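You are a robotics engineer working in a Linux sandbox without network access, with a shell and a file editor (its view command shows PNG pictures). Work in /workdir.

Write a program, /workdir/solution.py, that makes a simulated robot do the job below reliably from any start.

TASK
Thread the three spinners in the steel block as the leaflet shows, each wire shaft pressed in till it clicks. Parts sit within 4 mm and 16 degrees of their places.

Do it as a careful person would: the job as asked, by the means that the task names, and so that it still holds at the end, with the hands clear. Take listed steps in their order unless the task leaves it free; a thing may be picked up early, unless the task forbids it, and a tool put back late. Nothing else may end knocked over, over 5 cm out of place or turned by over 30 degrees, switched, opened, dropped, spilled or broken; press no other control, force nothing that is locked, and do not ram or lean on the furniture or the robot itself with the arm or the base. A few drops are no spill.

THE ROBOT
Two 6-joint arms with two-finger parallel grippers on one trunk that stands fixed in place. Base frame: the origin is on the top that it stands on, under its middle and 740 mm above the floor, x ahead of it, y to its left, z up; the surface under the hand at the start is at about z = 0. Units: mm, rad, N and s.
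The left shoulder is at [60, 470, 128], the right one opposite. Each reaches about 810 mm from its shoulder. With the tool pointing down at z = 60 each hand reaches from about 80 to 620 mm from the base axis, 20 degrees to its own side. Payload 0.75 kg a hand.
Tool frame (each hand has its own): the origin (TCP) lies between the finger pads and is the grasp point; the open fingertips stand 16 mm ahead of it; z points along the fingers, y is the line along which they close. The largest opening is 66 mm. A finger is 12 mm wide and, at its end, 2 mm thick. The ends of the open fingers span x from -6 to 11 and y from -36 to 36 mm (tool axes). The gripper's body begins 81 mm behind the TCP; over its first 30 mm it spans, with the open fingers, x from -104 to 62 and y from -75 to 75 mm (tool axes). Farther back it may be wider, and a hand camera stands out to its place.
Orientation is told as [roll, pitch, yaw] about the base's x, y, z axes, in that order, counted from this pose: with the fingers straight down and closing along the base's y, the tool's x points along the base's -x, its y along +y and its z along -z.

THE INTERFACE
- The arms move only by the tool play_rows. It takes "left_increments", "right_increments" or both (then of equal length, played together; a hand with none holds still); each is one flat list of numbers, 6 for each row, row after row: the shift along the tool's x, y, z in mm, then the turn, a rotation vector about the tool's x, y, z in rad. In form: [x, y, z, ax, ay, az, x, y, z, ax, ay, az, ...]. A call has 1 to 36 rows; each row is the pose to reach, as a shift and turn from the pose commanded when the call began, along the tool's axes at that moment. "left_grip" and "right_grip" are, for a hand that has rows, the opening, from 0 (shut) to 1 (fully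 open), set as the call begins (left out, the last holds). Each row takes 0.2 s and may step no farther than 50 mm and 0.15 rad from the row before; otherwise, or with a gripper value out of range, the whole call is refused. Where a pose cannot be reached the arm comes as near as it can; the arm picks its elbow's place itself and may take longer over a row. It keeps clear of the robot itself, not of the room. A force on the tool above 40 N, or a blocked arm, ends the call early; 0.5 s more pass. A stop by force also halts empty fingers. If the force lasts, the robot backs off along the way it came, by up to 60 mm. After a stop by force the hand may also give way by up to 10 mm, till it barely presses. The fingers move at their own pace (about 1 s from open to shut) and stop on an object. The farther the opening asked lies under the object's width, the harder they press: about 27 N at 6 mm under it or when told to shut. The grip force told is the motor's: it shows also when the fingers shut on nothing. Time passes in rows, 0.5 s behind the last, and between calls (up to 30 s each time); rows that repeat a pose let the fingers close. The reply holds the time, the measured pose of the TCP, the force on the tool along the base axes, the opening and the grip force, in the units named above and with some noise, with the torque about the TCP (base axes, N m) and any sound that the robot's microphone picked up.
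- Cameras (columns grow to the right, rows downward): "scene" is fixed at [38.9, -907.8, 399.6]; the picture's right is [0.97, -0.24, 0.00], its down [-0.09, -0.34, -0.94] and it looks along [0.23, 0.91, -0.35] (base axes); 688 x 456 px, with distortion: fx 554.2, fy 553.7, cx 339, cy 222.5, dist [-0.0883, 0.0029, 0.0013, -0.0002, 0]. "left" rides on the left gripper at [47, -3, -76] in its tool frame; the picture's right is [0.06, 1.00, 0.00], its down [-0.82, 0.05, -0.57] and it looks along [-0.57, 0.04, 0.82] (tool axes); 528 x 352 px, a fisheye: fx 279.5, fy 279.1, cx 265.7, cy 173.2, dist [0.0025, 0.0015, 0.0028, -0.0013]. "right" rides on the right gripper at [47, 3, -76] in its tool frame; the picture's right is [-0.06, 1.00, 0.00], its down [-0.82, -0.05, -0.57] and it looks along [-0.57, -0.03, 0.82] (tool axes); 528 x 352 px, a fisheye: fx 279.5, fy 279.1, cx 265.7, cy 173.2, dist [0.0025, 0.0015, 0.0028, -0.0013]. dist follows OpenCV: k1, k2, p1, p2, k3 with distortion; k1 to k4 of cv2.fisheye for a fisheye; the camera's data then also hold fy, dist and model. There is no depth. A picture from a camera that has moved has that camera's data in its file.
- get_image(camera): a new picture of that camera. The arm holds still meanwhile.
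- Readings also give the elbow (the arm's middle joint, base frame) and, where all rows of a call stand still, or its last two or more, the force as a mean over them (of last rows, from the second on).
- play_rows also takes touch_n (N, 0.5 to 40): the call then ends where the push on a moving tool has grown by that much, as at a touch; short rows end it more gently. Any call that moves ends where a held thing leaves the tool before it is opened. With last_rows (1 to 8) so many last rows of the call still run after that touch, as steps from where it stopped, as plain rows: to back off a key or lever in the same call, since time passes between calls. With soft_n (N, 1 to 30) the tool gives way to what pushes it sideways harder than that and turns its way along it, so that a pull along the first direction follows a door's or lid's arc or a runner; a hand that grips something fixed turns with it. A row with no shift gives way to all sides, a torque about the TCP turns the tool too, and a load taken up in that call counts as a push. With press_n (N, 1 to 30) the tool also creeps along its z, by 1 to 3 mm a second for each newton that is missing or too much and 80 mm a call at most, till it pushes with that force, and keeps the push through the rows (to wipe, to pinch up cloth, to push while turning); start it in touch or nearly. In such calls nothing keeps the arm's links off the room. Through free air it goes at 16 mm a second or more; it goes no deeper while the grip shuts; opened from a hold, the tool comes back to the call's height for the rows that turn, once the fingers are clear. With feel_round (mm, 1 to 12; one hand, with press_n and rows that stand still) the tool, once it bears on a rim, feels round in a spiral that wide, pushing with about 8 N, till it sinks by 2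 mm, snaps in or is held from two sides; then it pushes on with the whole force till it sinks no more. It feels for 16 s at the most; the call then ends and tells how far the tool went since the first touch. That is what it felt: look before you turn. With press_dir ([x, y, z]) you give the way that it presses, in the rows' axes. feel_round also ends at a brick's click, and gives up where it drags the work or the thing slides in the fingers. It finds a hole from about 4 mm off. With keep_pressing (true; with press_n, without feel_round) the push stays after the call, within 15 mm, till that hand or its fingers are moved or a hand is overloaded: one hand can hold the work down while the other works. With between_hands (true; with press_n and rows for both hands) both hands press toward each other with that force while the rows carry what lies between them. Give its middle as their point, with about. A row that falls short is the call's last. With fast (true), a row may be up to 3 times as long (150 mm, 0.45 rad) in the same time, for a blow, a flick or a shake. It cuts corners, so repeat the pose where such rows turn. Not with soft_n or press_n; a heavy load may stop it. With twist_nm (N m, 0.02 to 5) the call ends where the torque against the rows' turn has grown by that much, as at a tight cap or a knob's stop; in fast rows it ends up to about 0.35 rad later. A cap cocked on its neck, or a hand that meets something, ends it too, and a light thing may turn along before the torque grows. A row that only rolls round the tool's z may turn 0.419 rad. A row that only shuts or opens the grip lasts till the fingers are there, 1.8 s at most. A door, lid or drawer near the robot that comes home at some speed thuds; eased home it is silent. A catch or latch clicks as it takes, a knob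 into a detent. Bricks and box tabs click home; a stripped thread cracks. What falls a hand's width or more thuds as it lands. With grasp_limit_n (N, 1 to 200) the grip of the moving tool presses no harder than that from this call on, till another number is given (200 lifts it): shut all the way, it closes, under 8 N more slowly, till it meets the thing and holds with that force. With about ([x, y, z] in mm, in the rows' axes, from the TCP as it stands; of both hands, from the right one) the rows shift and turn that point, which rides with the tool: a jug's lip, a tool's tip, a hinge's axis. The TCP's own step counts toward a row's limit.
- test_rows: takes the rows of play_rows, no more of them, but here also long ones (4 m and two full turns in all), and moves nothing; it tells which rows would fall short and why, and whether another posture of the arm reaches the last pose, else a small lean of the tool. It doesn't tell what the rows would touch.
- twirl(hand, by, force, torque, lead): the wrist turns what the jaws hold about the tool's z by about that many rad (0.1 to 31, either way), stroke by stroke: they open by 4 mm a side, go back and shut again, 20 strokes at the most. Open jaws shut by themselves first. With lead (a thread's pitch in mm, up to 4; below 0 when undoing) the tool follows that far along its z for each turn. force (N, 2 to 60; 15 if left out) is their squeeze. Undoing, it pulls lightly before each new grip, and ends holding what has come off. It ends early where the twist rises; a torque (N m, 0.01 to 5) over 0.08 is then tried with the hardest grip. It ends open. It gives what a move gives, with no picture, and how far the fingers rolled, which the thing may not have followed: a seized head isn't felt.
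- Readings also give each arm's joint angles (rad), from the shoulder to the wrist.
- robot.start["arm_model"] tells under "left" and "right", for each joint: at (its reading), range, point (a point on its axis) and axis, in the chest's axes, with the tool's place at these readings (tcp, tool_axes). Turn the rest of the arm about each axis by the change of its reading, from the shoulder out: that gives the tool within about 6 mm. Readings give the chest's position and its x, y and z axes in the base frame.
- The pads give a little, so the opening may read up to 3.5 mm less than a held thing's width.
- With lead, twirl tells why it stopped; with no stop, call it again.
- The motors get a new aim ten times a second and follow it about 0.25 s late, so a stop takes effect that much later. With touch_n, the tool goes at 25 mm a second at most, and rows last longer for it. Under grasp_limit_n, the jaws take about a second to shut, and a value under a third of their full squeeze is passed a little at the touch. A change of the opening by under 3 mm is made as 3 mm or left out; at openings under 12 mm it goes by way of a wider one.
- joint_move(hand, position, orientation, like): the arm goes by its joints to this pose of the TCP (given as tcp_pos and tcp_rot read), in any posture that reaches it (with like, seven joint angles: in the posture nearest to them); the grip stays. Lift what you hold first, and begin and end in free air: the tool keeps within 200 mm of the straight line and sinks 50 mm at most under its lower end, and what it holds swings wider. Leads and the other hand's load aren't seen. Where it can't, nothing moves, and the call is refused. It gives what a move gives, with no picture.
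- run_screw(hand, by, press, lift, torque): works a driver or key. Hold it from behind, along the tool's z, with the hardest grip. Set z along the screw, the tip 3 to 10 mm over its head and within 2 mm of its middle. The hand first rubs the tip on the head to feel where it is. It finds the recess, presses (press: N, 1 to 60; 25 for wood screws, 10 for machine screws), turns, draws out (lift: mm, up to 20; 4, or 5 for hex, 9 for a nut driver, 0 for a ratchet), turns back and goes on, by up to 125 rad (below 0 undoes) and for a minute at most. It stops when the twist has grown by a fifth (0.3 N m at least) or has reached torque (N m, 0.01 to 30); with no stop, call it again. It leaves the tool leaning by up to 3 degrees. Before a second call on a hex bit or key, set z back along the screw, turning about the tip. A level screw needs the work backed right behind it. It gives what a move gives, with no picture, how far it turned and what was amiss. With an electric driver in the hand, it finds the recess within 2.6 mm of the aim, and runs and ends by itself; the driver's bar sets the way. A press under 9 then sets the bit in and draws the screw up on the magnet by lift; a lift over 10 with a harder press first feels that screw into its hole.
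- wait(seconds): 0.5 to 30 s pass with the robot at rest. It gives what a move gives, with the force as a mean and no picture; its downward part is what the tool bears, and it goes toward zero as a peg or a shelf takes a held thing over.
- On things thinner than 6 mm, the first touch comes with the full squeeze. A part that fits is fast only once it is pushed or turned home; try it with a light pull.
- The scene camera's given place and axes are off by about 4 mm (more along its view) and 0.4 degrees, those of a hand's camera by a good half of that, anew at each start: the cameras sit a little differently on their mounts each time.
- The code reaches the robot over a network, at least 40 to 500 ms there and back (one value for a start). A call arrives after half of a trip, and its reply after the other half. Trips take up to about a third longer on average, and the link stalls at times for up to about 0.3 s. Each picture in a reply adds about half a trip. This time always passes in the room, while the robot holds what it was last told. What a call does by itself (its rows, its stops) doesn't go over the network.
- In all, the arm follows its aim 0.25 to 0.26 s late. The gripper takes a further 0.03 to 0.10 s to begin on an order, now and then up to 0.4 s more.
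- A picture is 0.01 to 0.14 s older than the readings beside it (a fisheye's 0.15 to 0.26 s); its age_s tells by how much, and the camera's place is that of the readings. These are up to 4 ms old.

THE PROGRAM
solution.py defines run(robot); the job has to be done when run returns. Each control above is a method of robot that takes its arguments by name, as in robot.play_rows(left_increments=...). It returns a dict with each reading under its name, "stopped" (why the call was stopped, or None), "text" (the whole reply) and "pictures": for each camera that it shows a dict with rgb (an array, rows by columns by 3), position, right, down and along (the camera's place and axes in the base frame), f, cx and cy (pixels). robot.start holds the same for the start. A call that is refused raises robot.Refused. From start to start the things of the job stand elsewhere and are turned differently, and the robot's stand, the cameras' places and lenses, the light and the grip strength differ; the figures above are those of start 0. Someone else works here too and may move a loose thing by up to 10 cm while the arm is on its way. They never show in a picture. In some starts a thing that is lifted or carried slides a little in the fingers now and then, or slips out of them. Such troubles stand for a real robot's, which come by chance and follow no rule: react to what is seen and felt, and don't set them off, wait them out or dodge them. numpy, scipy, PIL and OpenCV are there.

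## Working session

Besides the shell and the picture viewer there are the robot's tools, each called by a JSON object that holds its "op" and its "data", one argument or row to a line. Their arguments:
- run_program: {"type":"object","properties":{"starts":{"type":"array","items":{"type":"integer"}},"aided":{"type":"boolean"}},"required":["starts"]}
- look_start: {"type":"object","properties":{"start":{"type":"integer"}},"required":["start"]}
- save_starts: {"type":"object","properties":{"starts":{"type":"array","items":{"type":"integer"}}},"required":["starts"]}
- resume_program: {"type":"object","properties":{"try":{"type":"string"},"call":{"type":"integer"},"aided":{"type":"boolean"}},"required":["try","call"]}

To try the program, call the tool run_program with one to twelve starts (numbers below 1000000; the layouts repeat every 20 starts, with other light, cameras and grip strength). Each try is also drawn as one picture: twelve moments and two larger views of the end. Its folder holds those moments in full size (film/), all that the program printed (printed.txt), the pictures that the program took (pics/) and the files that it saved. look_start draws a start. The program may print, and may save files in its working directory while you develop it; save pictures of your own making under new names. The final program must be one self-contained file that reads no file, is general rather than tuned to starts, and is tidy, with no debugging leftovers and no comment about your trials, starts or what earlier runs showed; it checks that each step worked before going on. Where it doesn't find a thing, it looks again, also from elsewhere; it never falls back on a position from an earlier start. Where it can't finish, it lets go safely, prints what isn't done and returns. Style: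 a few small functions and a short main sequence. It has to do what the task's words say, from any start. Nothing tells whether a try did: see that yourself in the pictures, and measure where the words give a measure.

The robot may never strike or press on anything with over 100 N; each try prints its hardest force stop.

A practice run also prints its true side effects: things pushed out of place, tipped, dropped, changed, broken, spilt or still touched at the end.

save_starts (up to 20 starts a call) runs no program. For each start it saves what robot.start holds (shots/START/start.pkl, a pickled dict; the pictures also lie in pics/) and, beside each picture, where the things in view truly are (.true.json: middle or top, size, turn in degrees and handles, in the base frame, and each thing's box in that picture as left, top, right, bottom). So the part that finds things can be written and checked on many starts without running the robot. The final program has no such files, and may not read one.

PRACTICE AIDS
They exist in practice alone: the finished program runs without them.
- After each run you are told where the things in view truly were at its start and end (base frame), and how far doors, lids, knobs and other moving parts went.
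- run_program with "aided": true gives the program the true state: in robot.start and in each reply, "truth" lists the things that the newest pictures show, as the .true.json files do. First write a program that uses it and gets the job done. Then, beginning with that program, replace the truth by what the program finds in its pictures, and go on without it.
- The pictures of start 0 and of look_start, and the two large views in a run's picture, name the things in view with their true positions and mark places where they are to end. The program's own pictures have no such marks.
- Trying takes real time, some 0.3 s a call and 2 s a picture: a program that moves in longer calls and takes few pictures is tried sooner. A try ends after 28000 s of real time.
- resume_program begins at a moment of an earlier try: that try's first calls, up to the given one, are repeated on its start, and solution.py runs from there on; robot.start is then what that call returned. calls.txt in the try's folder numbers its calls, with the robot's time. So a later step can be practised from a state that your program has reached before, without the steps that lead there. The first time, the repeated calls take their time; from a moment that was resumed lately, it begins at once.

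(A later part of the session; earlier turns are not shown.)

```bash
cd /workdir && cat src/62_finding.py src/64_bench.py src/66_plan.py
```

```text
# ---------------------------------------------------------------- finding things in the survey's pictures

CELL = 3.0
GROUND = np.mgrid[60:570:CELL, -560:580:CELL].transpose(1, 2, 0)


def from_above(views, height, materials):
    """For each material, a map of how much the pictures agree that it is there at this height."""
    points = np.dstack([GROUND, np.full(GROUND.shape[:2], height)])
    sums, total = np.zeros((len(materials),) + GROUND.shape[:2]), 0.3
    for view in views:
        where = view.pixels(points).astype(np.float32)
        colours = cv2.remap(view.balanced(), where[..., 0], where[..., 1], cv2.INTER_LINEAR)
        weight = cv2.remap(view.uncovered(), where[..., 0], where[..., 1], cv2.INTER_NEAREST) * np.minimum(
            (view.p[2] - height) / np.linalg.norm(points - view.p, axis=-1) + 0.1, 1) ** 4
        sums += [weight * belief(colours, m) for m in materials]
        total = total + weight
    return dict(zip(materials, sums / total))


def pattern_pose(maps, pattern, headings):
    """Where a pattern of patches (material, x range, y range, weight) fits the maps best: position and axes."""
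    grid, best = np.mgrid[-168:169:CELL, -168:169:CELL].transpose(1, 2, 0), []
    for R in about(2, np.radians(headings)):
        x, y = np.moveaxis(grid @ R[:2, :2], -1, 0)
        kernels = {material: 0 for material, *_ in pattern}
        for material, xs, ys, weight in pattern:
            patch = (x > xs[0]) & (x < xs[1]) & (y > ys[0]) & (y < ys[1])
            kernels[material] += patch * weight / patch.sum()
        score = sum(cv2.filter2D(maps[m], -1, k, borderType=cv2.BORDER_CONSTANT) for m, k in kernels.items())
        best.append((score.max(), np.r_[GROUND.reshape(-1, 2)[score.argmax()], 0], R))
    return max(best, key=lambda b: b[0])[1:]


def marks(colour, x):
    """The hole and the coloured label of one station of the block."""
    return [Piece(lathe((4.8, BLOCK_TOP)) + [x, 0, 0], 'hole', 24, faces=UP),
            Piece(grid((x - 25, x + 25), (-27, -19), BLOCK_TOP + 0.4), colour, 40, faces=UP)]


STATIONS = {'purple': -95.0, 'green': 0.0, 'orange': 95.0}
BLOCK_TOP, BOARD_TOP, RACK_TOP = 22.0, 12.0, 30.0
BLOCK = Shape('block', 'steel', [Piece(grid((-130, 130), (-30, 30), (0, BLOCK_TOP)), 'steel', 60, 0.15)]
              + [piece for station in STATIONS.items() for piece in marks(*station)])
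BOARD = Shape('board', 'wooden', [Piece(grid((-110, 110), (-100, 100), (0, BOARD_TOP)), 'wood', 120, 0.3),
                                  Piece(grid((-107, -95), (-45, 45), BOARD_TOP), 'white', 60, faces=UP)])
# x, y and top of the pegs on the left and on the right board, and the places in the rack.
PEGS = {-1: [(x, y, top) for x, top in ((5, 70), (-70, 32)) for y in (-62, 0, 62)],
        1: [(55, y, 78) for y in (-62, 0, 62)] + [(-18, y, 30) for y in (-46, 0, 46)] + [(-70, y, 30) for y in (-69, -23, 23, 69)]}
RACK = [(85.0, y, RACK_TOP) for y in (-62, 0, 62)]


def find_board(views, wood, side):
    own = {'wood': wood * (GROUND[..., 1] * side < 0)}
    pattern = [('wood', (-110, 110), (-100, 100), 2.4), ('wood', (-122, 122), (-112, 112), -2.0)]
    guess = Sighting(BOARD, *pattern_pose(own, pattern, np.arange(-44, 45, 4)))
    return fit(guess, best_views(views, guess.middle, 12), swivel=(1e-3, 1e-3, 0.05))


def find_block(views, before=None):
    pattern = [(colour, (x - 25 - rim, x + 25 + rim), (-27 - rim, -19 + rim), weight)
               for colour, x in STATIONS.items() for rim, weight in ((0, 1.0), (9, -1.0))]
    guess = Sighting(BLOCK, *pattern_pose(from_above(views, BLOCK_TOP, list(STATIONS)), pattern, np.arange(0, 360, 4)))
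    fits = [fit(g, best_views(views, g.middle, 12), swivel=(1e-3, 1e-3, 0.05)) for g in (guess, before) if g]
    return max(fits, key=lambda s: s.match)


def find_leaflet(spots):
    """The slab that the leaflet on its stand fills, from the spots of the calibration that lie on it."""
    spots = spots[(spots[:, 0] > 400) & (spots[:, 2] > 20) & (abs(spots[:, 1]) < 400)]
    rows = np.c_[spots[:, 1:], np.ones(len(spots))]
    plane = least_squares(lambda c: rows @ c - spots[:, 0], [0, 0.57, 480], loss='cauchy').x
    back = unit([1, -plane[0], -plane[1]])
    along = unit(np.cross(UP, back))
    on_it = spots[abs(rows @ plane - spots[:, 0]) < 3]
    y = np.percentile(on_it[:, 1], [0.5, 99.5]).mean()
    return Slab(np.array([plane[0] * y + plane[2], y, 0]) + 100 * back, np.c_[back, along, np.cross(back, along)], (102, 215, 330))


def blobs(maps, radius, count):
    """The middles of the strongest round patches of this radius, in maps of one material at several heights."""
    strength = np.array([cv2.GaussianBlur(m, (0, 0), radius / CELL / 1.6) - cv2.GaussianBlur(m, (0, 0), radius / CELL * 1.3)
                         for m in maps.values()])
    best, height = strength.max(0), np.array(list(maps))[strength.argmax(0)]
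    peaks = (best == ndimage.maximum_filter(best, int(radius / CELL) * 2 + 1)) & (best > 0.02)
    return np.c_[GROUND[peaks], height[peaks]][np.argsort(-best[peaks])][:count]


def find_parts(bench, shapes, known):
    """The best sightings of these shapes (one for each entry) in the last survey, off the known things."""
    materials = sorted({shape.pieces[0].material for shape in shapes} | {'brass'})
    maps, found = {h: from_above(bench.views, h, materials) for h in (8.0, 19.0, 28.0, 40.0)}, []

    def vacant(points):
        return all(thing.depth_of(np.atleast_2d(points)).max() < -1.5 for thing in known + found)

    def showing(point):
        return best_views(bench.views, point, walls=bench.walls())

    for shape in sorted(set(shapes), key=lambda s: (s.kind == 'bead', s is SILVER, s is WEIGHT, str(s))):
        main = shape.pieces[0]
        points = blobs({h: m[main.material] for h, m in maps.items()}, np.ptp(main.points[:, 1]) / 2, 60)
        points = [p for p in points if bench.likely(shape, p) and vacant(p) and len(showing(p)) > 1]
        spare = (7 if shape is SILVER else 3) + len(bench.absent)
        tried = [identify(shape, p, showing(p)) for p in points[:shapes.count(shape) + spare]]
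        for thing in bench.loose:
            if thing.shape is shape and len(showing(thing.middle)) > 1:
                tried.append(best_fit([thing], showing(thing.middle), shift=2.0, swivel=0.03, blurs=(2, 1.5, 1, 1)))
                tried[-1].score *= 1.3
        for seen in sorted(tried, key=lambda s: -s.score * bench.likely(shape, s.middle + 3 * UP)):
            cores = seen.at([piece.points.mean(0) for piece in shape.pieces if piece.hull])
            wanted = sum(other.shape is shape for other in found) < shapes.count(shape)
            if wanted and seen.score > 0.05 and vacant(cores) and bench.admits(seen):
                found.append(seen)
    return found


# ---------------------------------------------------------------- what is known of the table

def upright(thing, height):
    """The same thing, level and at this height."""
    return Sighting(thing.shape, np.r_[thing.p[:2], height], about(2, thing.heading))


class Bench:
    """The two hands, the fixtures, the loose parts, what is on each wire, and sightings and grasps that failed."""

    def __init__(self, hands):
        self.hands, self.stacks, self.loose = hands, {colour: [] for colour in STATIONS}, []
        self.views, self.boards, self.block, self.leaflet = [], {}, None, None
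        self.absent, self.missed, self.surveys = [], [], 0

    def other(self, hand):
        return self.hands[hand is self.hands[0]]

    def take_stock(self, views):
        """Finds the fixtures and all the parts that aren't threaded yet in the pictures of a survey."""
        wood = from_above(views, BOARD_TOP, ['wood'])['wood']
        self.views, self.boards = views, {side: find_board(views, wood, side) for side in PEGS}
        before, self.block = self.block, find_block(views, self.block)
        for thing in self.threaded():
            moved = thing.in_frame(before.p, before.R).from_frame(np.r_[self.block.p[:2], before.p[2]], self.block.R)
            thing.p, thing.R = moved.p, moved.R
        wanted = [shape for colour in STATIONS for shape in self.missing(colour)]
        racked = [best_fit([Sighting(WIRE, p + 3 * UP, np.eye(3))], best_views(views, p + 53 * UP), shift=3.0, swivel=0.03)
                  for p in self.boards[-1].at(RACK)]
        wires = [wire for wire in sorted(racked, key=lambda w: -w.score)[:wanted.count(WIRE)] if wire.score > 0.04]
        self.loose = wires + find_parts(self, [s for s in wanted if s is not WIRE], wires + self.threaded())

    def likely(self, shape, point):
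        """Nil inside the leaflet, the block and the boards' labels; low far from a shape's board and where it was not."""
        barred = [Slab(board.at((-101, 0, 0)), board.R, (9, 50, BOARD_TOP + 8)) for board in self.boards.values()]
        barred += [self.leaflet, self.walls()[1]]
        home = self.boards[1 if shape.kind in ('bead', 'blade') else -1]
        doubts = sum(thing.shape is shape and np.linalg.norm(thing.middle - point) < 18 for thing in self.absent)
        return all(slab.gap(point) > 0 for slab in barred) * 0.4 ** (doubts + (np.linalg.norm(point - home.p) > 280))

    def admits(self, seen):
        """Whether a sighting lies above the table and before the leaflet, whose print shows parts, too."""
        points = seen.at(seen.shape.points)
        lowest = points[:, 2].min() - self.block.p[2]
        return lowest > -6 and self.leaflet.gap(points).min() > (-8 if lowest < 4 else -2)

    def level(self):
        """Tilts and lifts the frame so that the things rest at the known heights of table, boards, pegs and rack."""
        feet = [self.block.p] + [board.at((-101, 0, 0)) for board in self.boards.values()]
        for thing in self.loose:
            points = thing.at(thing.shape.points)
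            foot = points[points[:, 2].argmin()]
            rests = np.array([RACK_TOP] if thing.shape is WIRE else [0, BOARD_TOP, 20.0])
            feet.append(foot - UP * rests[abs(foot[2] - self.block.p[2] - rests).argmin()])
        rows = np.c_[np.array(feet)[:, :2], np.ones(len(feet))]
        plane = least_squares(lambda c: rows @ c - np.array(feet)[:, 2], [0, 0, self.block.p[2]], loss='cauchy').x
        p, R = plane[2] * UP, turn([plane[1], -plane[0], 0])
        for arm in (hand.arm for hand in self.hands):
            arm.shoulder, arm.axes = (arm.shoulder - p) @ R, R.T @ arm.axes
        for view in self.views:
            view.locate()
        self.loose = [thing.in_frame(p, R) for thing in self.loose]
        self.block = upright(self.block.in_frame(p, R), 0)
        self.boards = {side: upright(board.in_frame(p, R), 0) for side, board in self.boards.items()}

    def threaded(self):
        return [thing for stack in self.stacks.values() for thing in stack]

    def wire_in(self, thing):
        """The wire in the block that runs through a thing, or None."""
        wires = [stack[0] for stack in self.stacks.values() if stack and stack[0] is not thing]
        return next((wire for wire in wires if np.linalg.norm((thing.p - wire.p)[:2]) < 5), None)

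    def missing(self, colour):
        return [step[colour] for step in STEPS if colour in step][len(self.stacks[colour]):]

    def hole(self, colour):
        return self.block.at((STATIONS[colour], 0, BLOCK_TOP))

    def room(self, hand, but=None):
        """What this hand has to keep clear of, leaving out one thing."""
        balls = [thing.balls for thing in self.loose + self.threaded() if thing is not but]
        balls += [rod(board.at((x, y, BOARD_TOP)), board.at((x, y, top - 3.5)), 3.5)
                  for side, board in self.boards.items() for x, y, top in PEGS[side]]
        return Room(hand, self.other(hand), balls, self.decks() + self.walls() + [self.leaflet])

    def decks(self):
        return [Slab(board.p, board.R, (110, 100, BOARD_TOP)) for board in self.boards.values()]

    def walls(self):
        """The rack and the block."""
        return [Slab(self.boards[-1].at((84, 0, 0)), self.boards[-1].R, (13, 86, RACK_TOP)),
                Slab(self.block.p, self.block.R, (130, 30, BLOCK_TOP))]

    def unhidden(self, views, point, but=None):
        """These pictures, with the other things that lie before a point counted as cover."""
        things = [thing for thing in self.loose + self.threaded() if thing is not but and thing.shape is not WIRE]
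        return [view.without(thing for thing in things if np.linalg.norm(thing.middle - view.p) < np.linalg.norm(point - view.p) + 10)
                for view in views]


# ---------------------------------------------------------------- choosing grasps and postures

class Site:
    """Where a kind of thing can be held: its width there (along y of the axes), the line on which the pads touch, a cost."""

    def __init__(self, width, low, high, cost=0.0, force=200.0, axes=np.eye(3)):
        self.width, self.touch, self.cost, self.force = width, np.linspace(low, high, 6), cost, force
        self.middle, self.axes = self.touch.mean(0), axes


SITES = {'wire': [Site(7.5, 4 * UP, 4 * UP)],
         'skirt': [Site(15.0, 37 * UP, 46 * UP), Site(29.6, 8 * UP, 14 * UP, 6.0, 8.0)],
         'weight': [Site(14.0, 5 * UP, 12 * UP)],
         'bead': [Site(13.0, 6 * UP, 6 * UP)],
         'blade': [Site(8.0, 2 * UP, 11 * UP), Site(32.1, (18.7, 0, -15.7), (19.8, 0, -18.5), 4.0, 12.0),
                   Site(54.9, (11.2, -1, -11.1), (11.2, 1, -11.1), 4.0, 12.0, about(1, 0.988) @ about(2, np.pi / 2))]}
# The height on each kind's axis that has to meet the hole or the wire's tip.
MOUTH = {'wire': EYE_END, 'skirt': 34.0, 'weight': 0.0, 'bead': 0.0, 'blade': 0.0}
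# How far above a threaded thing's foot the next one comes to rest.
HEIGHT = {'wire': 4.0, 'skirt': 48.0, 'weight': 26.0, 'bead': 12.0, 'blade': 12.0}
# How far above its seat a thing may well be let go: a wire has to be pressed, and a blade cants on the wire and sticks.
FREE_FALL = {'wire': 0.5, 'blade': 2.0}


class Held(Sighting):
    """A thing in a hand, told in the tool's frame; its anchor is where it was when last known to have moved."""

    def __init__(self, thing, site, anchor=None):
        super().__init__(thing.shape, thing.p, thing.R)
        self.site, self.anchor = site, anchor or self

    def tool_pose(self, foot, axes):
        """The TCP and the tool's axes that put the thing in this pose."""
        R = axes @ self.R.T
        return foot - R @ self.p, R

    def load(self):
        """A few points spread over the thing."""
        points = self.balls[:, :3] if self.shape is not WIRE else np.vstack([self.balls[:, :3], self.at(EYE_END * UP)])
        return points[np.unique(points // 9, axis=0, return_index=True)[1]]


def seat_of(bench, colour, below=None):
    """Where the foot of the next thing at this station is to end, or of the one with so many things below it."""
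    stack, hole = bench.stacks[colour][:below], bench.hole(colour)
    return np.r_[(stack[0].p if stack else hole)[:2], hole[2] + 3 + sum(HEIGHT[thing.shape.kind] for thing in stack)]


def entry_of(bench, colour):
    """The point that the mouth of the next thing at this station has to pass."""
    stack, hole = bench.stacks[colour], bench.hole(colour)
    return np.r_[stack[0].p[:2], hole[2] + 3 + WIRE_TIP] if stack else hole


def room_cost(room, q, opening, least=-2.5):
    """The cost of how little room each posture leaves; infinite where there is too little."""
    fine, cost = room.hand.arm.allows(q, 0.06), np.full(len(q), np.inf)
    if fine.any():
        front, rest = room.gaps(q[fine], opening)
        cost[fine] = np.where((front > least) & (rest > 4), short_of(front, 3.0, 1.6) + short_of(rest, 14, 6), np.inf)
    return cost


def descents(bench, room, colour, held, headings):
    """For each heading of a held thing over its station: a cost, and how far above its seat the hand has to let go."""
    kind, arm = held.shape.kind, room.hand.arm
    seat, entry = seat_of(bench, colour), entry_of(bench, colour)
    fall = entry[2] - seat[2] - MOUTH[kind]
    above = np.r_[fall + max(MOUTH[kind], 0) + 20, np.maximum(fall - 7, 0) * np.array([1, 0.7, 0.45, 0.25, 0.12]), 3, 1]
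    q = arm.inverse(*held.tool_pose((seat + above[:, None] * UP)[:, None], about(2, headings)))
    costs = np.full(q.shape[:2], np.inf)
    for k in range(len(above)):
        going = np.isfinite(costs[k - 1]) & (abs(q[k] - q[k - 1]).max(1) < 1.2) if k else np.ones(len(headings), bool)
        costs[k, going] = room_cost(room, q[k, going], held.site.width + 3, -0.5) + arm.strain(q[k, going]) * (1 if k < 2 else 0.3)
    total = np.maximum.accumulate(np.nan_to_num(costs, nan=np.inf, posinf=np.inf))[1:] + above[1:, None] / FREE_FALL.get(kind, 12.0)
    return total.min(0), above[1:][total.argmin(0)]


def heading_error(bench, heading):
    return wrap(heading - bench.block.heading - BLADE_HEADING)


def best_descent(bench, room, colour, held, step=6):
    """The cost, the thing's heading and the height of letting go for the best way to bring it down at its station."""
    headings = np.radians(np.arange(0, 360, step)) - heading_error(bench, 0.0)
    costs, above = descents(bench, room, colour, held, headings)
    if held.shape.kind == 'blade':
        off = abs(heading_error(bench, headings))
        costs = costs + 0.8 * (off > 0.01) + 0.3 * off
    return costs.min(), headings[costs.argmin()], above[costs.argmin()]


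def holds(shape, site):
    """Ways to hold a shape at a site: the TCP and the tool's axes in its frame, a cost, and groups of like ways.

    A wire is held with a corner of the fingertips just above its flange, to press on it there.
    """
    sides = np.arange(0, 360, 10) if shape.kind != 'blade' else (0, 180) if site.cost else np.r_[-40:41:10, 140:221:10]
    if shape is WIRE:
        lean, side, z = grid(np.radians((-50, -45, 45, 50, 55)), np.radians(sides), 16).T
        x = np.where(lean > 0, 8.0, -3.5)
    else:
        lean, side, x, z = grid(np.radians(np.arange(-170, 181, 10)), np.radians(sides), (-5.5, -3, 0, 2.5, 5, 7.5, 10), (8, 10.5, 12.5, 14.5)).T
    R, pad, middle = site.axes @ tool_axes(side, lean), np.c_[x, 0 * x, z], site.middle
    on_pad = pad[:, None] + (site.touch - middle) @ R
    firm = np.clip(np.minimum(7.25 - abs(on_pad[..., 0] - 2.25), 16 - on_pad[..., 2]) / 5, 0, 1).mean(1)
    cost = site.cost + (shape.kind == 'blade') * 8 * np.sin(side) ** 2
    if shape is not WIRE:
        cost += np.where(firm > 0.15, 5 * (1 - firm) ** 2, np.inf)
    return middle - apply(R, pad), R, cost, lean + 10 * (shape.kind == 'blade') * (np.cos(side) < 0)


def threading_cost(bench, hand, colour):
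    """Rates a way of holding a thing by how well it can be seen and brought down at this station."""
    room = bench.room(hand)

    def cost(held):
        lean = np.arctan2(-held.axis[0], -held.axis[2])
        if abs(lean) > 1.95 or (held.shape.kind == 'blade' and held.site.cost):
            return np.inf
        sight = 0.5 * (lean - 0.5) ** 2 + short_of(1.2, lean, 0.3) if lean > 0 else 0.4 + 1.2 * min(-2 * lean, 1) + 0.3 * lean ** 2
        return sight + best_descent(bench, room, colour, held, 15)[0]
    return cost


class Grasp:
    def __init__(self, hand, thing, site, p, R, opening, cost):
        self.hand, self.thing, self.site, self.p, self.R, self.opening, self.cost = hand, thing, site, p, R, opening, cost


def plan_grasp(bench, hand, thing, onward, near=None, limit=np.inf):
    """The best grasp of a thing that costs less than the limit, or None.

    onward rates each way of holding it for what is to follow; near are tool axes to keep to.
    """
    arm, room, others, best = hand.arm, bench.room(hand), bench.room(hand, but=thing), None
    room.sunk = others.sunk = np.clip(-room.to_slabs(thing.at(thing.shape.points)).min(), 0, 3)
    if thing.shape.kind != 'blade' and thing.axis[2] < 0.99:
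        level = unit(np.cross(UP, thing.axis))
        thing.R = np.c_[np.cross(level, thing.axis), level, thing.axis]
    for site in SITES[thing.shape.kind]:
        local_p, local_R, cost, group = holds(thing.shape, site)
        p, R = thing.at(local_p), thing.R @ local_R
        q = arm.inverse(p, R)
        cost = cost + arm.strain(q) + 6 * R[:, 2, 1] ** 2 + 0.4 * R[:, 2, 0] ** 2
        for missed in bench.missed:
            cost += 4 * (np.linalg.norm(p - missed.p, axis=1) < 12) * (abs(R[..., 1] @ missed.R[:, 1]) > 0.9)
        if near is not None:
            cost += np.minimum(4 * np.linalg.norm(rotvec(R @ near.T), axis=1), 1.0)
        cost[~(arm.allows(q, 0.08) & (R[:, 2, 2] < -0.3) & (cost < limit))] = np.inf
        for lift in (25, 50, 75):
            cost[~arm.allows(arm.inverse(p + lift * UP, R), 0.03)] = np.inf
        for value in np.unique(group[np.isfinite(cost)]):
            k = np.flatnonzero(group == value)[cost[group == value].argmin()]
            cost[group == value] += onward(Held(thing.in_frame(p[k], R[k]), site))
        order = np.argsort(cost)
        for first in range(0, len(order), 150):
            some = order[first:first + 150]
            some = some[cost[some] < limit]
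            if not len(some):
                break
            own = ((thing.balls[:, :3] - p[some, None]) @ R[some]).astype(np.float32)
            gap = np.min([solid.gap(own, site.width + 2).min(1) for solid in GRIPPER], 0)
            cost[some] += short_of(gap, 0.2, 0.4)
            some = some[cost[some] < limit]
            shut = room_cost(others, q[some], site.width)
            for slack, extra in ((min(13.0, FULL_OPENING - site.width), 0.0), (8.0, 0.8)):
                total = cost[some] + extra + approach_cost(room, p[some], R[some], site.width + slack, shut.copy())
                if total.min(initial=np.inf) < limit:
                    k, limit = some[total.argmin()], total.min()
                    best = Grasp(hand, thing, site, p[k], R[k], site.width + slack, limit)
    return best


def approach_cost(room, p, R, opening, worst):
    """The cost of the tightest place on the way along the fingers to each pose, or the worst cost so far."""
    for back in (0, 8, 16, 26):
        going = np.isfinite(worst)
        q = room.hand.arm.inverse(p[going] - back * R[going, :, 2], R[going])
        worst[going] = np.maximum(worst[going], room_cost(room, q, opening))
    return worst


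def likeness(eyes, others):
    """A cost for each pair of eyes that look at the origin from about the same side."""
    a, b = unit(eyes), unit(np.reshape(others, (-1, 3)))
    round_it = abs(np.outer(a[:, 0], b[:, 1]) - np.outer(a[:, 1], b[:, 0]))
    return short_of(cdist(a, b), 0.55, 0.15) + short_of(round_it, 0.25, 0.1)


def viewing_costs(room, points, p, R, taken):
    """Joint angles for these tool poses, and how poorly, unsafely and as in the pictures taken each shows some points."""
    hand, (eye, axes), middle = room.hand, room.hand.mount(), points.mean(0)
    q, load = hand.arm.inverse(p, R), hand.held and hand.held.load()
    local = (points - p[:, None]) @ R - eye
    rays, away = unit(local), np.linalg.norm(local, axis=-1)
    seen = (abs(hand.lens.pixels(local @ axes) - hand.lens.centre) < [235, 155]).all(-1)
    seen &= np.min([finger.hit(eye, rays, hand.opening, 2.0) for finger in FINGERS], 0) > away
    if load is not None:
        seen &= (((load - eye) ** 2).sum(1) - (rays @ (load - eye).T) ** 2).min(-1) > (LOAD_RADIUS + 3) ** 2
    hidden, gap = 1 - seen.mean(1), room.room_at(q, hand.opening, load)
    cost = 4 * hidden + 10 * hidden ** 2 + away.mean(1) / 50 + short_of(gap, 14, 4.5) + hand.arm.strain(q)
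    cost += 0.3 * likeness(p + R @ eye - middle, [view.p - middle for view in taken]).max(1, initial=0)
    if not (gap > 5).any():
        raise Stopped('no place to look from')
    return q, np.where(gap > 5, cost, np.inf)


def viewpoints_beside(room, points, p, R, taken, count=2):
    """Postures near a pose and with much its axes, from which some points are seen from different sides."""
    aside = unit(R[:, 1] * [1, 1, 0])
    offsets = grid(np.arange(-60, 61, 20), np.arange(-48, 49, 12), (-30, -15, 0, 15, 35, 60, 100), (0, 0.35, 0.7))
    places, axes = p + offsets[:, :3] @ np.array([np.cross(aside, UP), aside, UP]), R @ about(1, offsets[:, 3])
    q, cost = viewing_costs(room, points, places, axes, taken)
    cost = cost + np.linalg.norm(offsets[:, :3], axis=1) / 70 + 3 * offsets[:, 3]
    eyes = places + axes @ room.hand.mount()[0] - points.mean(0)
    alike = likeness(eyes, eyes)
    chosen = list(np.unravel_index((cost[:, None] + cost + alike).argmin(), alike.shape))
    while len(chosen) < count:
        chosen.append(np.argmin(cost + 0.5 * alike[chosen].sum(0)))
    return sorted(q[chosen], key=lambda q: np.linalg.norm(q - room.hand.joints))


def side_view(room, thing, taken):
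    """A tool pose near the present posture for a picture of a thing from a new side."""
    heading, lean, y, z = grid(np.radians(np.arange(0, 360, 15)), np.radians((20, 35, 50)), (-10, 10), (38, 60)).T
    R = tool_axes(heading, lean)
    p = thing.middle - apply(R, np.c_[0 * y + 15, y, z])
    q, cost = viewing_costs(room, few(thing.balls), p, R, taken)
    best = np.argmin(cost + np.linalg.norm(np.nan_to_num(q) - room.hand.joints, axis=1) + (lean - 0.8) ** 2)
    return p[best], R[best]


def few(balls):
    return balls[::len(balls) // 25 + 1, :3]
```

```bash
cd /workdir && cat src/70_picking.py
```

```text
# ---------------------------------------------------------------- picking up and laying down

BACK_OFF = 26.0
# The cost of a grasp from which on the fingers are likely to miss a blade.
HEMMED_IN = 6.0
# The share of a sure score that will do after one, two and three rounds of pictures.
LENIENCE = (1.0, 0.8, 0.6)


def sharpen(bench, thing, views):
    """A thing's pose as close pictures show it."""
    shape, standing = thing.shape, thing.axis[2] > 0.98
    on_wire, views = bench.wire_in(thing), bench.unhidden(views, thing.middle, but=thing)
    swivel = 0.2 if not standing else {'skirt': 0.06, 'blade': (0.02, 0.02, 0.2)}.get(shape.kind, 0.003)
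    options = dict(shift=6.0, swivel=swivel, blurs=CLOSE_BLURS)
    guess = upright(thing, thing.p[2]) if standing and shape.kind != 'skirt' else thing
    seen = best_fit([guess], views, **options)
    if on_wire and seen.score < 1.5 * shape.sure_score:
        seen = max(seen, find_on_wire(shape, thing.p, thing.p[2] + np.array([-5, 0, 5]), views), key=lambda s: s.score)
    elif not on_wire and (seen.score < shape.sure_score or shape.kind == 'blade'):
        guesses = [Sighting(shape, guess.p + shift, guess.R) for shift in grid((-7, 0, 7), (-7, 0, 7), 0)]
        seen = best_fit(guesses + [identify(shape, thing.middle, views)], views, **options)
    if shape.kind == 'bead' and not standing:
        seen.p, seen.R = seen.middle - thing.R @ shape.middle, thing.R
    note('  sharpen', shape, 'score %.2f match %.2f' % (seen.score, seen.match), 'moved', seen.middle - thing.middle, 'turned %.1f' % np.degrees(np.linalg.norm(rotvec(seen.R @ thing.R.T))), 'tilt %.1f' % np.degrees(np.arccos(min(seen.axis[2], 1))), 'low %.1f' % seen.at(shape.points)[:, 2].min(), fits=[(seen, views)])  #D
    return seen


def sight_held(hand, views):
    """Updates the pose of the thing in the fingers. A swing takes clear evidence, which beads and wires don't give."""
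    held, site, views = hand.held.anchor, hand.held.site, [view.in_hand() for view in views]
    if hand.opening < 0.3 * site.width:
        raise Stopped(f'the {held.shape} has left the fingers')
    up, pads = unit(hand.pose[1][2] * [1, 0, 1]), held.at(site.middle)
    options = dict(axes=np.c_[np.cross([0, 1, 0], up), [0, 1, 0], up], pivot=site.middle)
    seen = best_fit([held], views, shift=(0.35, 0.4, 1.2), swivel=(0.03, 0.003, 0.1), blurs=CLOSE_BLURS[2:], **options)
    swings, swivel = ([0], 0.003) if held.shape.kind in ('bead', 'wire') else ((-50, -25, 0, 25, 50), (0.04, 0.3, 0.1))
    guesses = [Sighting(held.shape, pads + R @ (held.p - pads) - drop * up, R @ held.R)
               for R in about(1, np.radians(swings)) for drop in (0, 4)]
    other = best_fit(guesses, views, shift=(1.0, 0.6, 3.0), swivel=swivel, blurs=CLOSE_BLURS, **options)
    note('   loose score %.2f match %.2f' % (other.score, other.match), 'moved', (other.at(site.middle) - pads) @ options['axes'], 'turned', np.degrees(rotvec(other.R @ held.R.T)) @ options['axes'], 'TAKEN' * int(other.score > 1.3 * seen.score + 0.04))  #D
    if other.score > 1.3 * seen.score + 0.04:
        seen = other  #D
        hand.held = Held(other, site)
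    else:
        hand.held = Held(seen, site, held)
    note('  held score %.2f match %.2f' % (seen.score, seen.match), 'moved', (seen.at(site.middle) - pads) @ options['axes'], 'turned', np.degrees(rotvec(seen.R @ held.R.T)) @ options['axes'], 'y %.2f' % seen.at(site.middle)[1], 'lean %.0f' % np.degrees(np.arctan2(-seen.axis[0], -seen.axis[2])), 'op', hand.opening, fits=[(seen, views)])  #D


def close_on(bench, grasp):
    """Goes to a planned grasp and shuts the fingers on the thing."""
    hand, back = grasp.hand, -grasp.R[:, 2]
    bench.room(hand).travel(hand.arm.inverse(grasp.p + BACK_OFF * back, grasp.R))
    hand.home_in(grasp.p, grasp.R, back, (17, 9, 4, 0), 0.9)
    hand.grip(0, 6, grasp_limit_n=grasp.site.force)
    note('  shut', hand.opening, 'off', (hand.pose[0] - grasp.p) @ grasp.R, np.degrees(rotvec(grasp.R.T @ hand.pose[1])))  #D
    if not -4 - 0.15 * grasp.site.width < hand.opening - grasp.site.width < 2:
        hand.grip(grasp.opening, 4)
        hand.line(grasp.p + BACK_OFF * back, grasp.R)
        raise Stopped(f'the fingers missed the {grasp.thing.shape}')
    held = Held(grasp.thing.in_frame(*hand.pose), grasp.site)
    note('  in hand y %.1f' % held.at(grasp.site.middle)[1], fits=[(held, [])])  #D
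    held.p[1] -= held.at(grasp.site.middle)[1]
    return held


def look_and_plan(bench, grasp, onward):
    """Looks at a thing from beside its grasp and plans the grasp anew; again while in doubt, or if much has changed."""
    hand, thing, views, doubts = grasp.hand, grasp.thing, [], 0
    hand.grip(grasp.opening, 3)
    for _ in range(5):
        room = bench.room(hand)
        views += room.pictures_from(viewpoints_beside(room, few(thing.balls), grasp.p - grasp.R @ (10, 0, 32), grasp.R, views))
        seen = sharpen(bench, thing, views)
        if seen.score < LENIENCE[doubts] * thing.shape.sure_score or not bench.admits(seen):
            doubts += 1
            if doubts == len(LENIENCE):
                break
            continue
        moved, tipped = np.linalg.norm(seen.middle - thing.middle), seen.axis @ thing.axis < 0.9
        thing.p, thing.R = seen.p, seen.R
        before, grasp = grasp, plan_grasp(bench, hand, thing, onward, near=grasp.R)
        note('  replanned', grasp)  #D
        if grasp is None:
            return None
        if grasp.opening != before.opening:
            hand.grip(grasp.opening, 4)
        if moved > 7:
            views = []
        elif len(views) > 4 or not (tipped or np.linalg.norm(rotvec(grasp.R @ before.R.T)) > 0.4):
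            return grasp
    bench.absent.append(thing)
    raise Stopped(f'the {thing.shape} is not where it was')


def peg_in(bench, thing):
    """If a thing sits on a peg or in the rack: how far above its foot that ends, and the board. Else 0 and None."""
    for side, board in bench.boards.items():
        for x, y, top in PEGS[side] + RACK * (side < 0):
            if thing.axis[2] > 0.95 and np.linalg.norm((board.at((x, y, 0)) - thing.p)[:2]) < 6.5:
                return top - thing.p[2], board
    return 0.0, None


def lift_clear(bench, hand, thing):
    """Lifts the held thing, in short steps while a peg runs through it, and sees that the board stays behind."""
    (p, R), (top, board) = hand.pose, peg_in(bench, thing)
    tight = max(top - MOUTH[thing.shape.kind], 0)
    if board:
        for rise in np.linspace(0, tight + 2, int(tight / 5) + 2)[1:]:
            hand.line(p + rise * UP, R, step=2, learn=False)
            note('   lift', rise.round(), hand.pose[0] - p - rise * UP)  #D
        before = hand.look().without_held()
        hand.line(p + (tight + 18) * UP, R, step=7)
        if has_come_along(before, hand.look().without_held(), board, thing.p):
            hand.line(p, R, step=3, learn=False)
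            let_go(hand, p - BACK_OFF * R[:, 2])
            raise Stopped(f'the {thing.shape} sticks on its peg')
    if bench.wire_in(thing):
        top = bench.wire_in(thing).p[2] + WIRE_TIP - thing.p[2]
    hand.line(p + max(top + 14, tight + 18, 32) * UP, R, step=7)


def sight_hole(bench, hand, bead):
    """Finds which way the hole points in a bead that may have rolled, from as many sides as that takes."""
    places, views = bead.middle * [1, 1, 0] + grid((-10, 0, 10), (-10, 0, 10), 1), []
    places[:, 2] = np.max([slab.half[2] * (slab.gap(places) < 0) for slab in bench.decks() + bench.walls()], 0)
    guesses = [Sighting(bead.shape, place, np.eye(3)) for place in places]
    hand.grip(45, 4)
    for wanted in (1.0, 0.5, 0.4, 0.3, 0.2):
        room = bench.room(hand)
        views += room.pictures_from(viewpoints_beside(room, few(bead.balls), *side_view(room, bead, views), views))
        clear = bench.unhidden(views, bead.middle, but=bead)
        seen = best_fit(guesses, clear, shift=(6, 6, 0.5), swivel=0.003, blurs=CLOSE_BLURS)
        axis, sign = hole_of(seen, clear)
        note('  hole %.2f score %.2f' % (sign, seen.score), seen.p, 'tilt %.0f azimuth %.0f' % tuple(np.degrees([np.arccos(axis[2]), np.arctan2(axis[1], axis[0])])), fits=[(seen, clear)])  #D
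        if seen.score > LENIENCE[-1] * bead.shape.sure_score:
            bead.R = about(2, np.arctan2(axis[1], axis[0])) @ about(1, np.arccos(axis[2]))
            bead.p = seen.middle - bead.R @ bead.shape.middle
            if sign > wanted:
                return


def pick_up(bench, planned, onward):
    """Takes a loose thing and lifts it off whatever it is on, unless a close look speaks against the planned grasp."""
    hand, thing = planned.hand, planned.thing
    if thing.shape.kind == 'bead' and not peg_in(bench, thing)[1] and not bench.wire_in(thing):
        sight_hole(bench, hand, thing)
    grasp = look_and_plan(bench, planned, onward)
    if cost_of(grasp) > max(planned.cost + 3, HEMMED_IN):
        park(bench, hand)
        return False
    bench.missed.append(grasp)
    hand.held, hand.source = close_on(bench, grasp), thing
    bench.loose.remove(thing)
    lift_clear(bench, hand, thing)
    sight_held(hand, [hand.look()])
    bench.missed.pop()
    return True


def resting_places(bench, hand):
    """Poses over the bare table for the held thing, the likely best first: in free room, its top toward the shoulder."""
    held, shape, room, arm = hand.held, hand.held.shape, bench.room(hand), hand.arm
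    spots = grid(np.arange(150, 480, 30), np.arange(-480, 481, 30), 8)
    free = np.min([room.to_balls(spots, room.balls)] + [slab.gap(spots) for slab in room.slabs], 0)
    way = (arm.shoulder - spots)[:, :2]
    cost = np.where(free > 35, short_of(free, 70, 20) + ((np.linalg.norm(way, axis=1) - 390) / 80) ** 2, np.inf)
    cost += short_of(420, abs(spots[:, :2]).max(1), 30)
    tilts = np.radians([tilt for tilt, _ in RESTS[shape.kind]])
    askews = (0, -0.3, 0.3, -0.8, 0.8, -1.5, 1.5)
    k, swerve, tilt, askew, fall = grid(np.argsort(cost)[:14], np.arange(-9, 9) * np.pi / 9, tilts, askews, (1.5, 5, 9)).T
    k = k.astype(int)
    axes = about(2, np.arctan2(way[k, 1], way[k, 0]) + swerve + np.pi * (tilt < 0)) @ about(1, tilt + askew)
    feet = spots[k] - apply(axes, shape.middle)
    feet[:, 2] = fall - (axes[:, 2] @ shape.points.T).min(1)
    q = arm.inverse(*held.tool_pose(feet, axes))
    total = cost[k] + room_cost(room, q, held.site.width + 8, -1.0) + arm.strain(q)
    total += (tilt != 0) * (1 + 2 * swerve ** 2) + 1.5 * fall + 30 * abs(askew)
    return [Sighting(shape, feet[j], axes[j]) for j in np.argsort(total)[:12:2] if np.isfinite(total[j])]


def lay_down(bench, hand, rate=None):
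    """Puts the held thing on the bare table, or a wire back where it stood; rate gives the cost of going on from a place."""
    held = hand.held
    places = [hand.source] if held.shape is WIRE else resting_places(bench, hand)
    if not places:
        raise Stopped(f'no place to lay the {held.shape} down')
    place = min(places, key=rate) if rate else places[0]
    p, R = held.tool_pose(place.p, place.R)
    note('  lay down', place.p, 'tilt %.0f' % np.degrees(np.arccos(place.axis[2])))  #D
    bench.room(hand).travel(hand.arm.inverse(p + 32 * UP, R))
    for above in (22, 17, 12, 5, 0):
        hand.line(p + above * UP, R, step=4, learn=above > 5)
        if hand.pose[0][2] > p[2] + above + 6:
            break
    bench.loose.append(held.from_frame(*hand.pose))
    let_go(hand, hand.pose[0] - BACK_OFF * R[:, 2])


def let_go(hand, away):
    """Opens the fingers and draws the TCP back to this point."""
    held, hand.held = hand.held, None
    hand.grip(held.site.width + 10, 4)
    hand.line(away, step=7)


def park(bench, hand):
    bench.room(hand).travel(parked(hand))


def best_grasp(bench, things, onward):
    """The best grasp of any of these things, with the nearer hand if that does well; onward gives a hand's rating."""
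    best = None
    for hand in sorted(bench.hands, key=lambda h: min(np.linalg.norm(t.p - h.arm.shoulder) for t in things)):
        if best is None or best.cost > 5:
            for thing in things:
                best = plan_grasp(bench, hand, thing, onward(hand), limit=best.cost if best else 25) or best
    return best


def cost_of(grasp):
    return grasp.cost if grasp else np.inf


def rating(bench, thing, onward):
    """Rates another place for a thing by the best grasp that it would allow there."""
    def rate(place):
        loose, bench.loose = bench.loose, [other for other in bench.loose if other is not thing]
        grasp, bench.loose = best_grasp(bench, [place], onward), loose
        return cost_of(grasp)
    return rate


def fetch(bench, colour, shape):
    """Gets a thing into a hand in a way that lets it be threaded; one that lies awkwardly is moved elsewhere first."""
    def onward(hand):
        return threading_cost(bench, hand, colour)

    def anyhow(hand):
        return lambda held: 0.0

    for worst in (7.0, 9.0, 11.0, 15.0, 25.0):
        things = [thing for thing in bench.loose if thing.shape is shape]
        things = [thing for thing in things if np.linalg.norm((thing.p - bench.hole(colour))[:2]) < 5] or things
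        if not things:
            raise Stopped(f'no {shape} in sight')
        grasp = best_grasp(bench, things, onward)
        note(' plan', grasp)  #D
        shift = None if cost_of(grasp) < worst else best_grasp(bench, things, anyhow)
        if cost_of(grasp) < max(worst, min(cost_of(shift), HEMMED_IN) + 2):
            if pick_up(bench, grasp, onward(grasp.hand)):
                return grasp.hand
        elif shift:
            note(' shift', shift)  #D
            if pick_up(bench, shift, anyhow(shift.hand)):
                lay_down(bench, shift.hand, rating(bench, shift.thing, onward))
                park(bench, shift.hand)
    raise Stopped(f'no way to grasp the {shape}')
```

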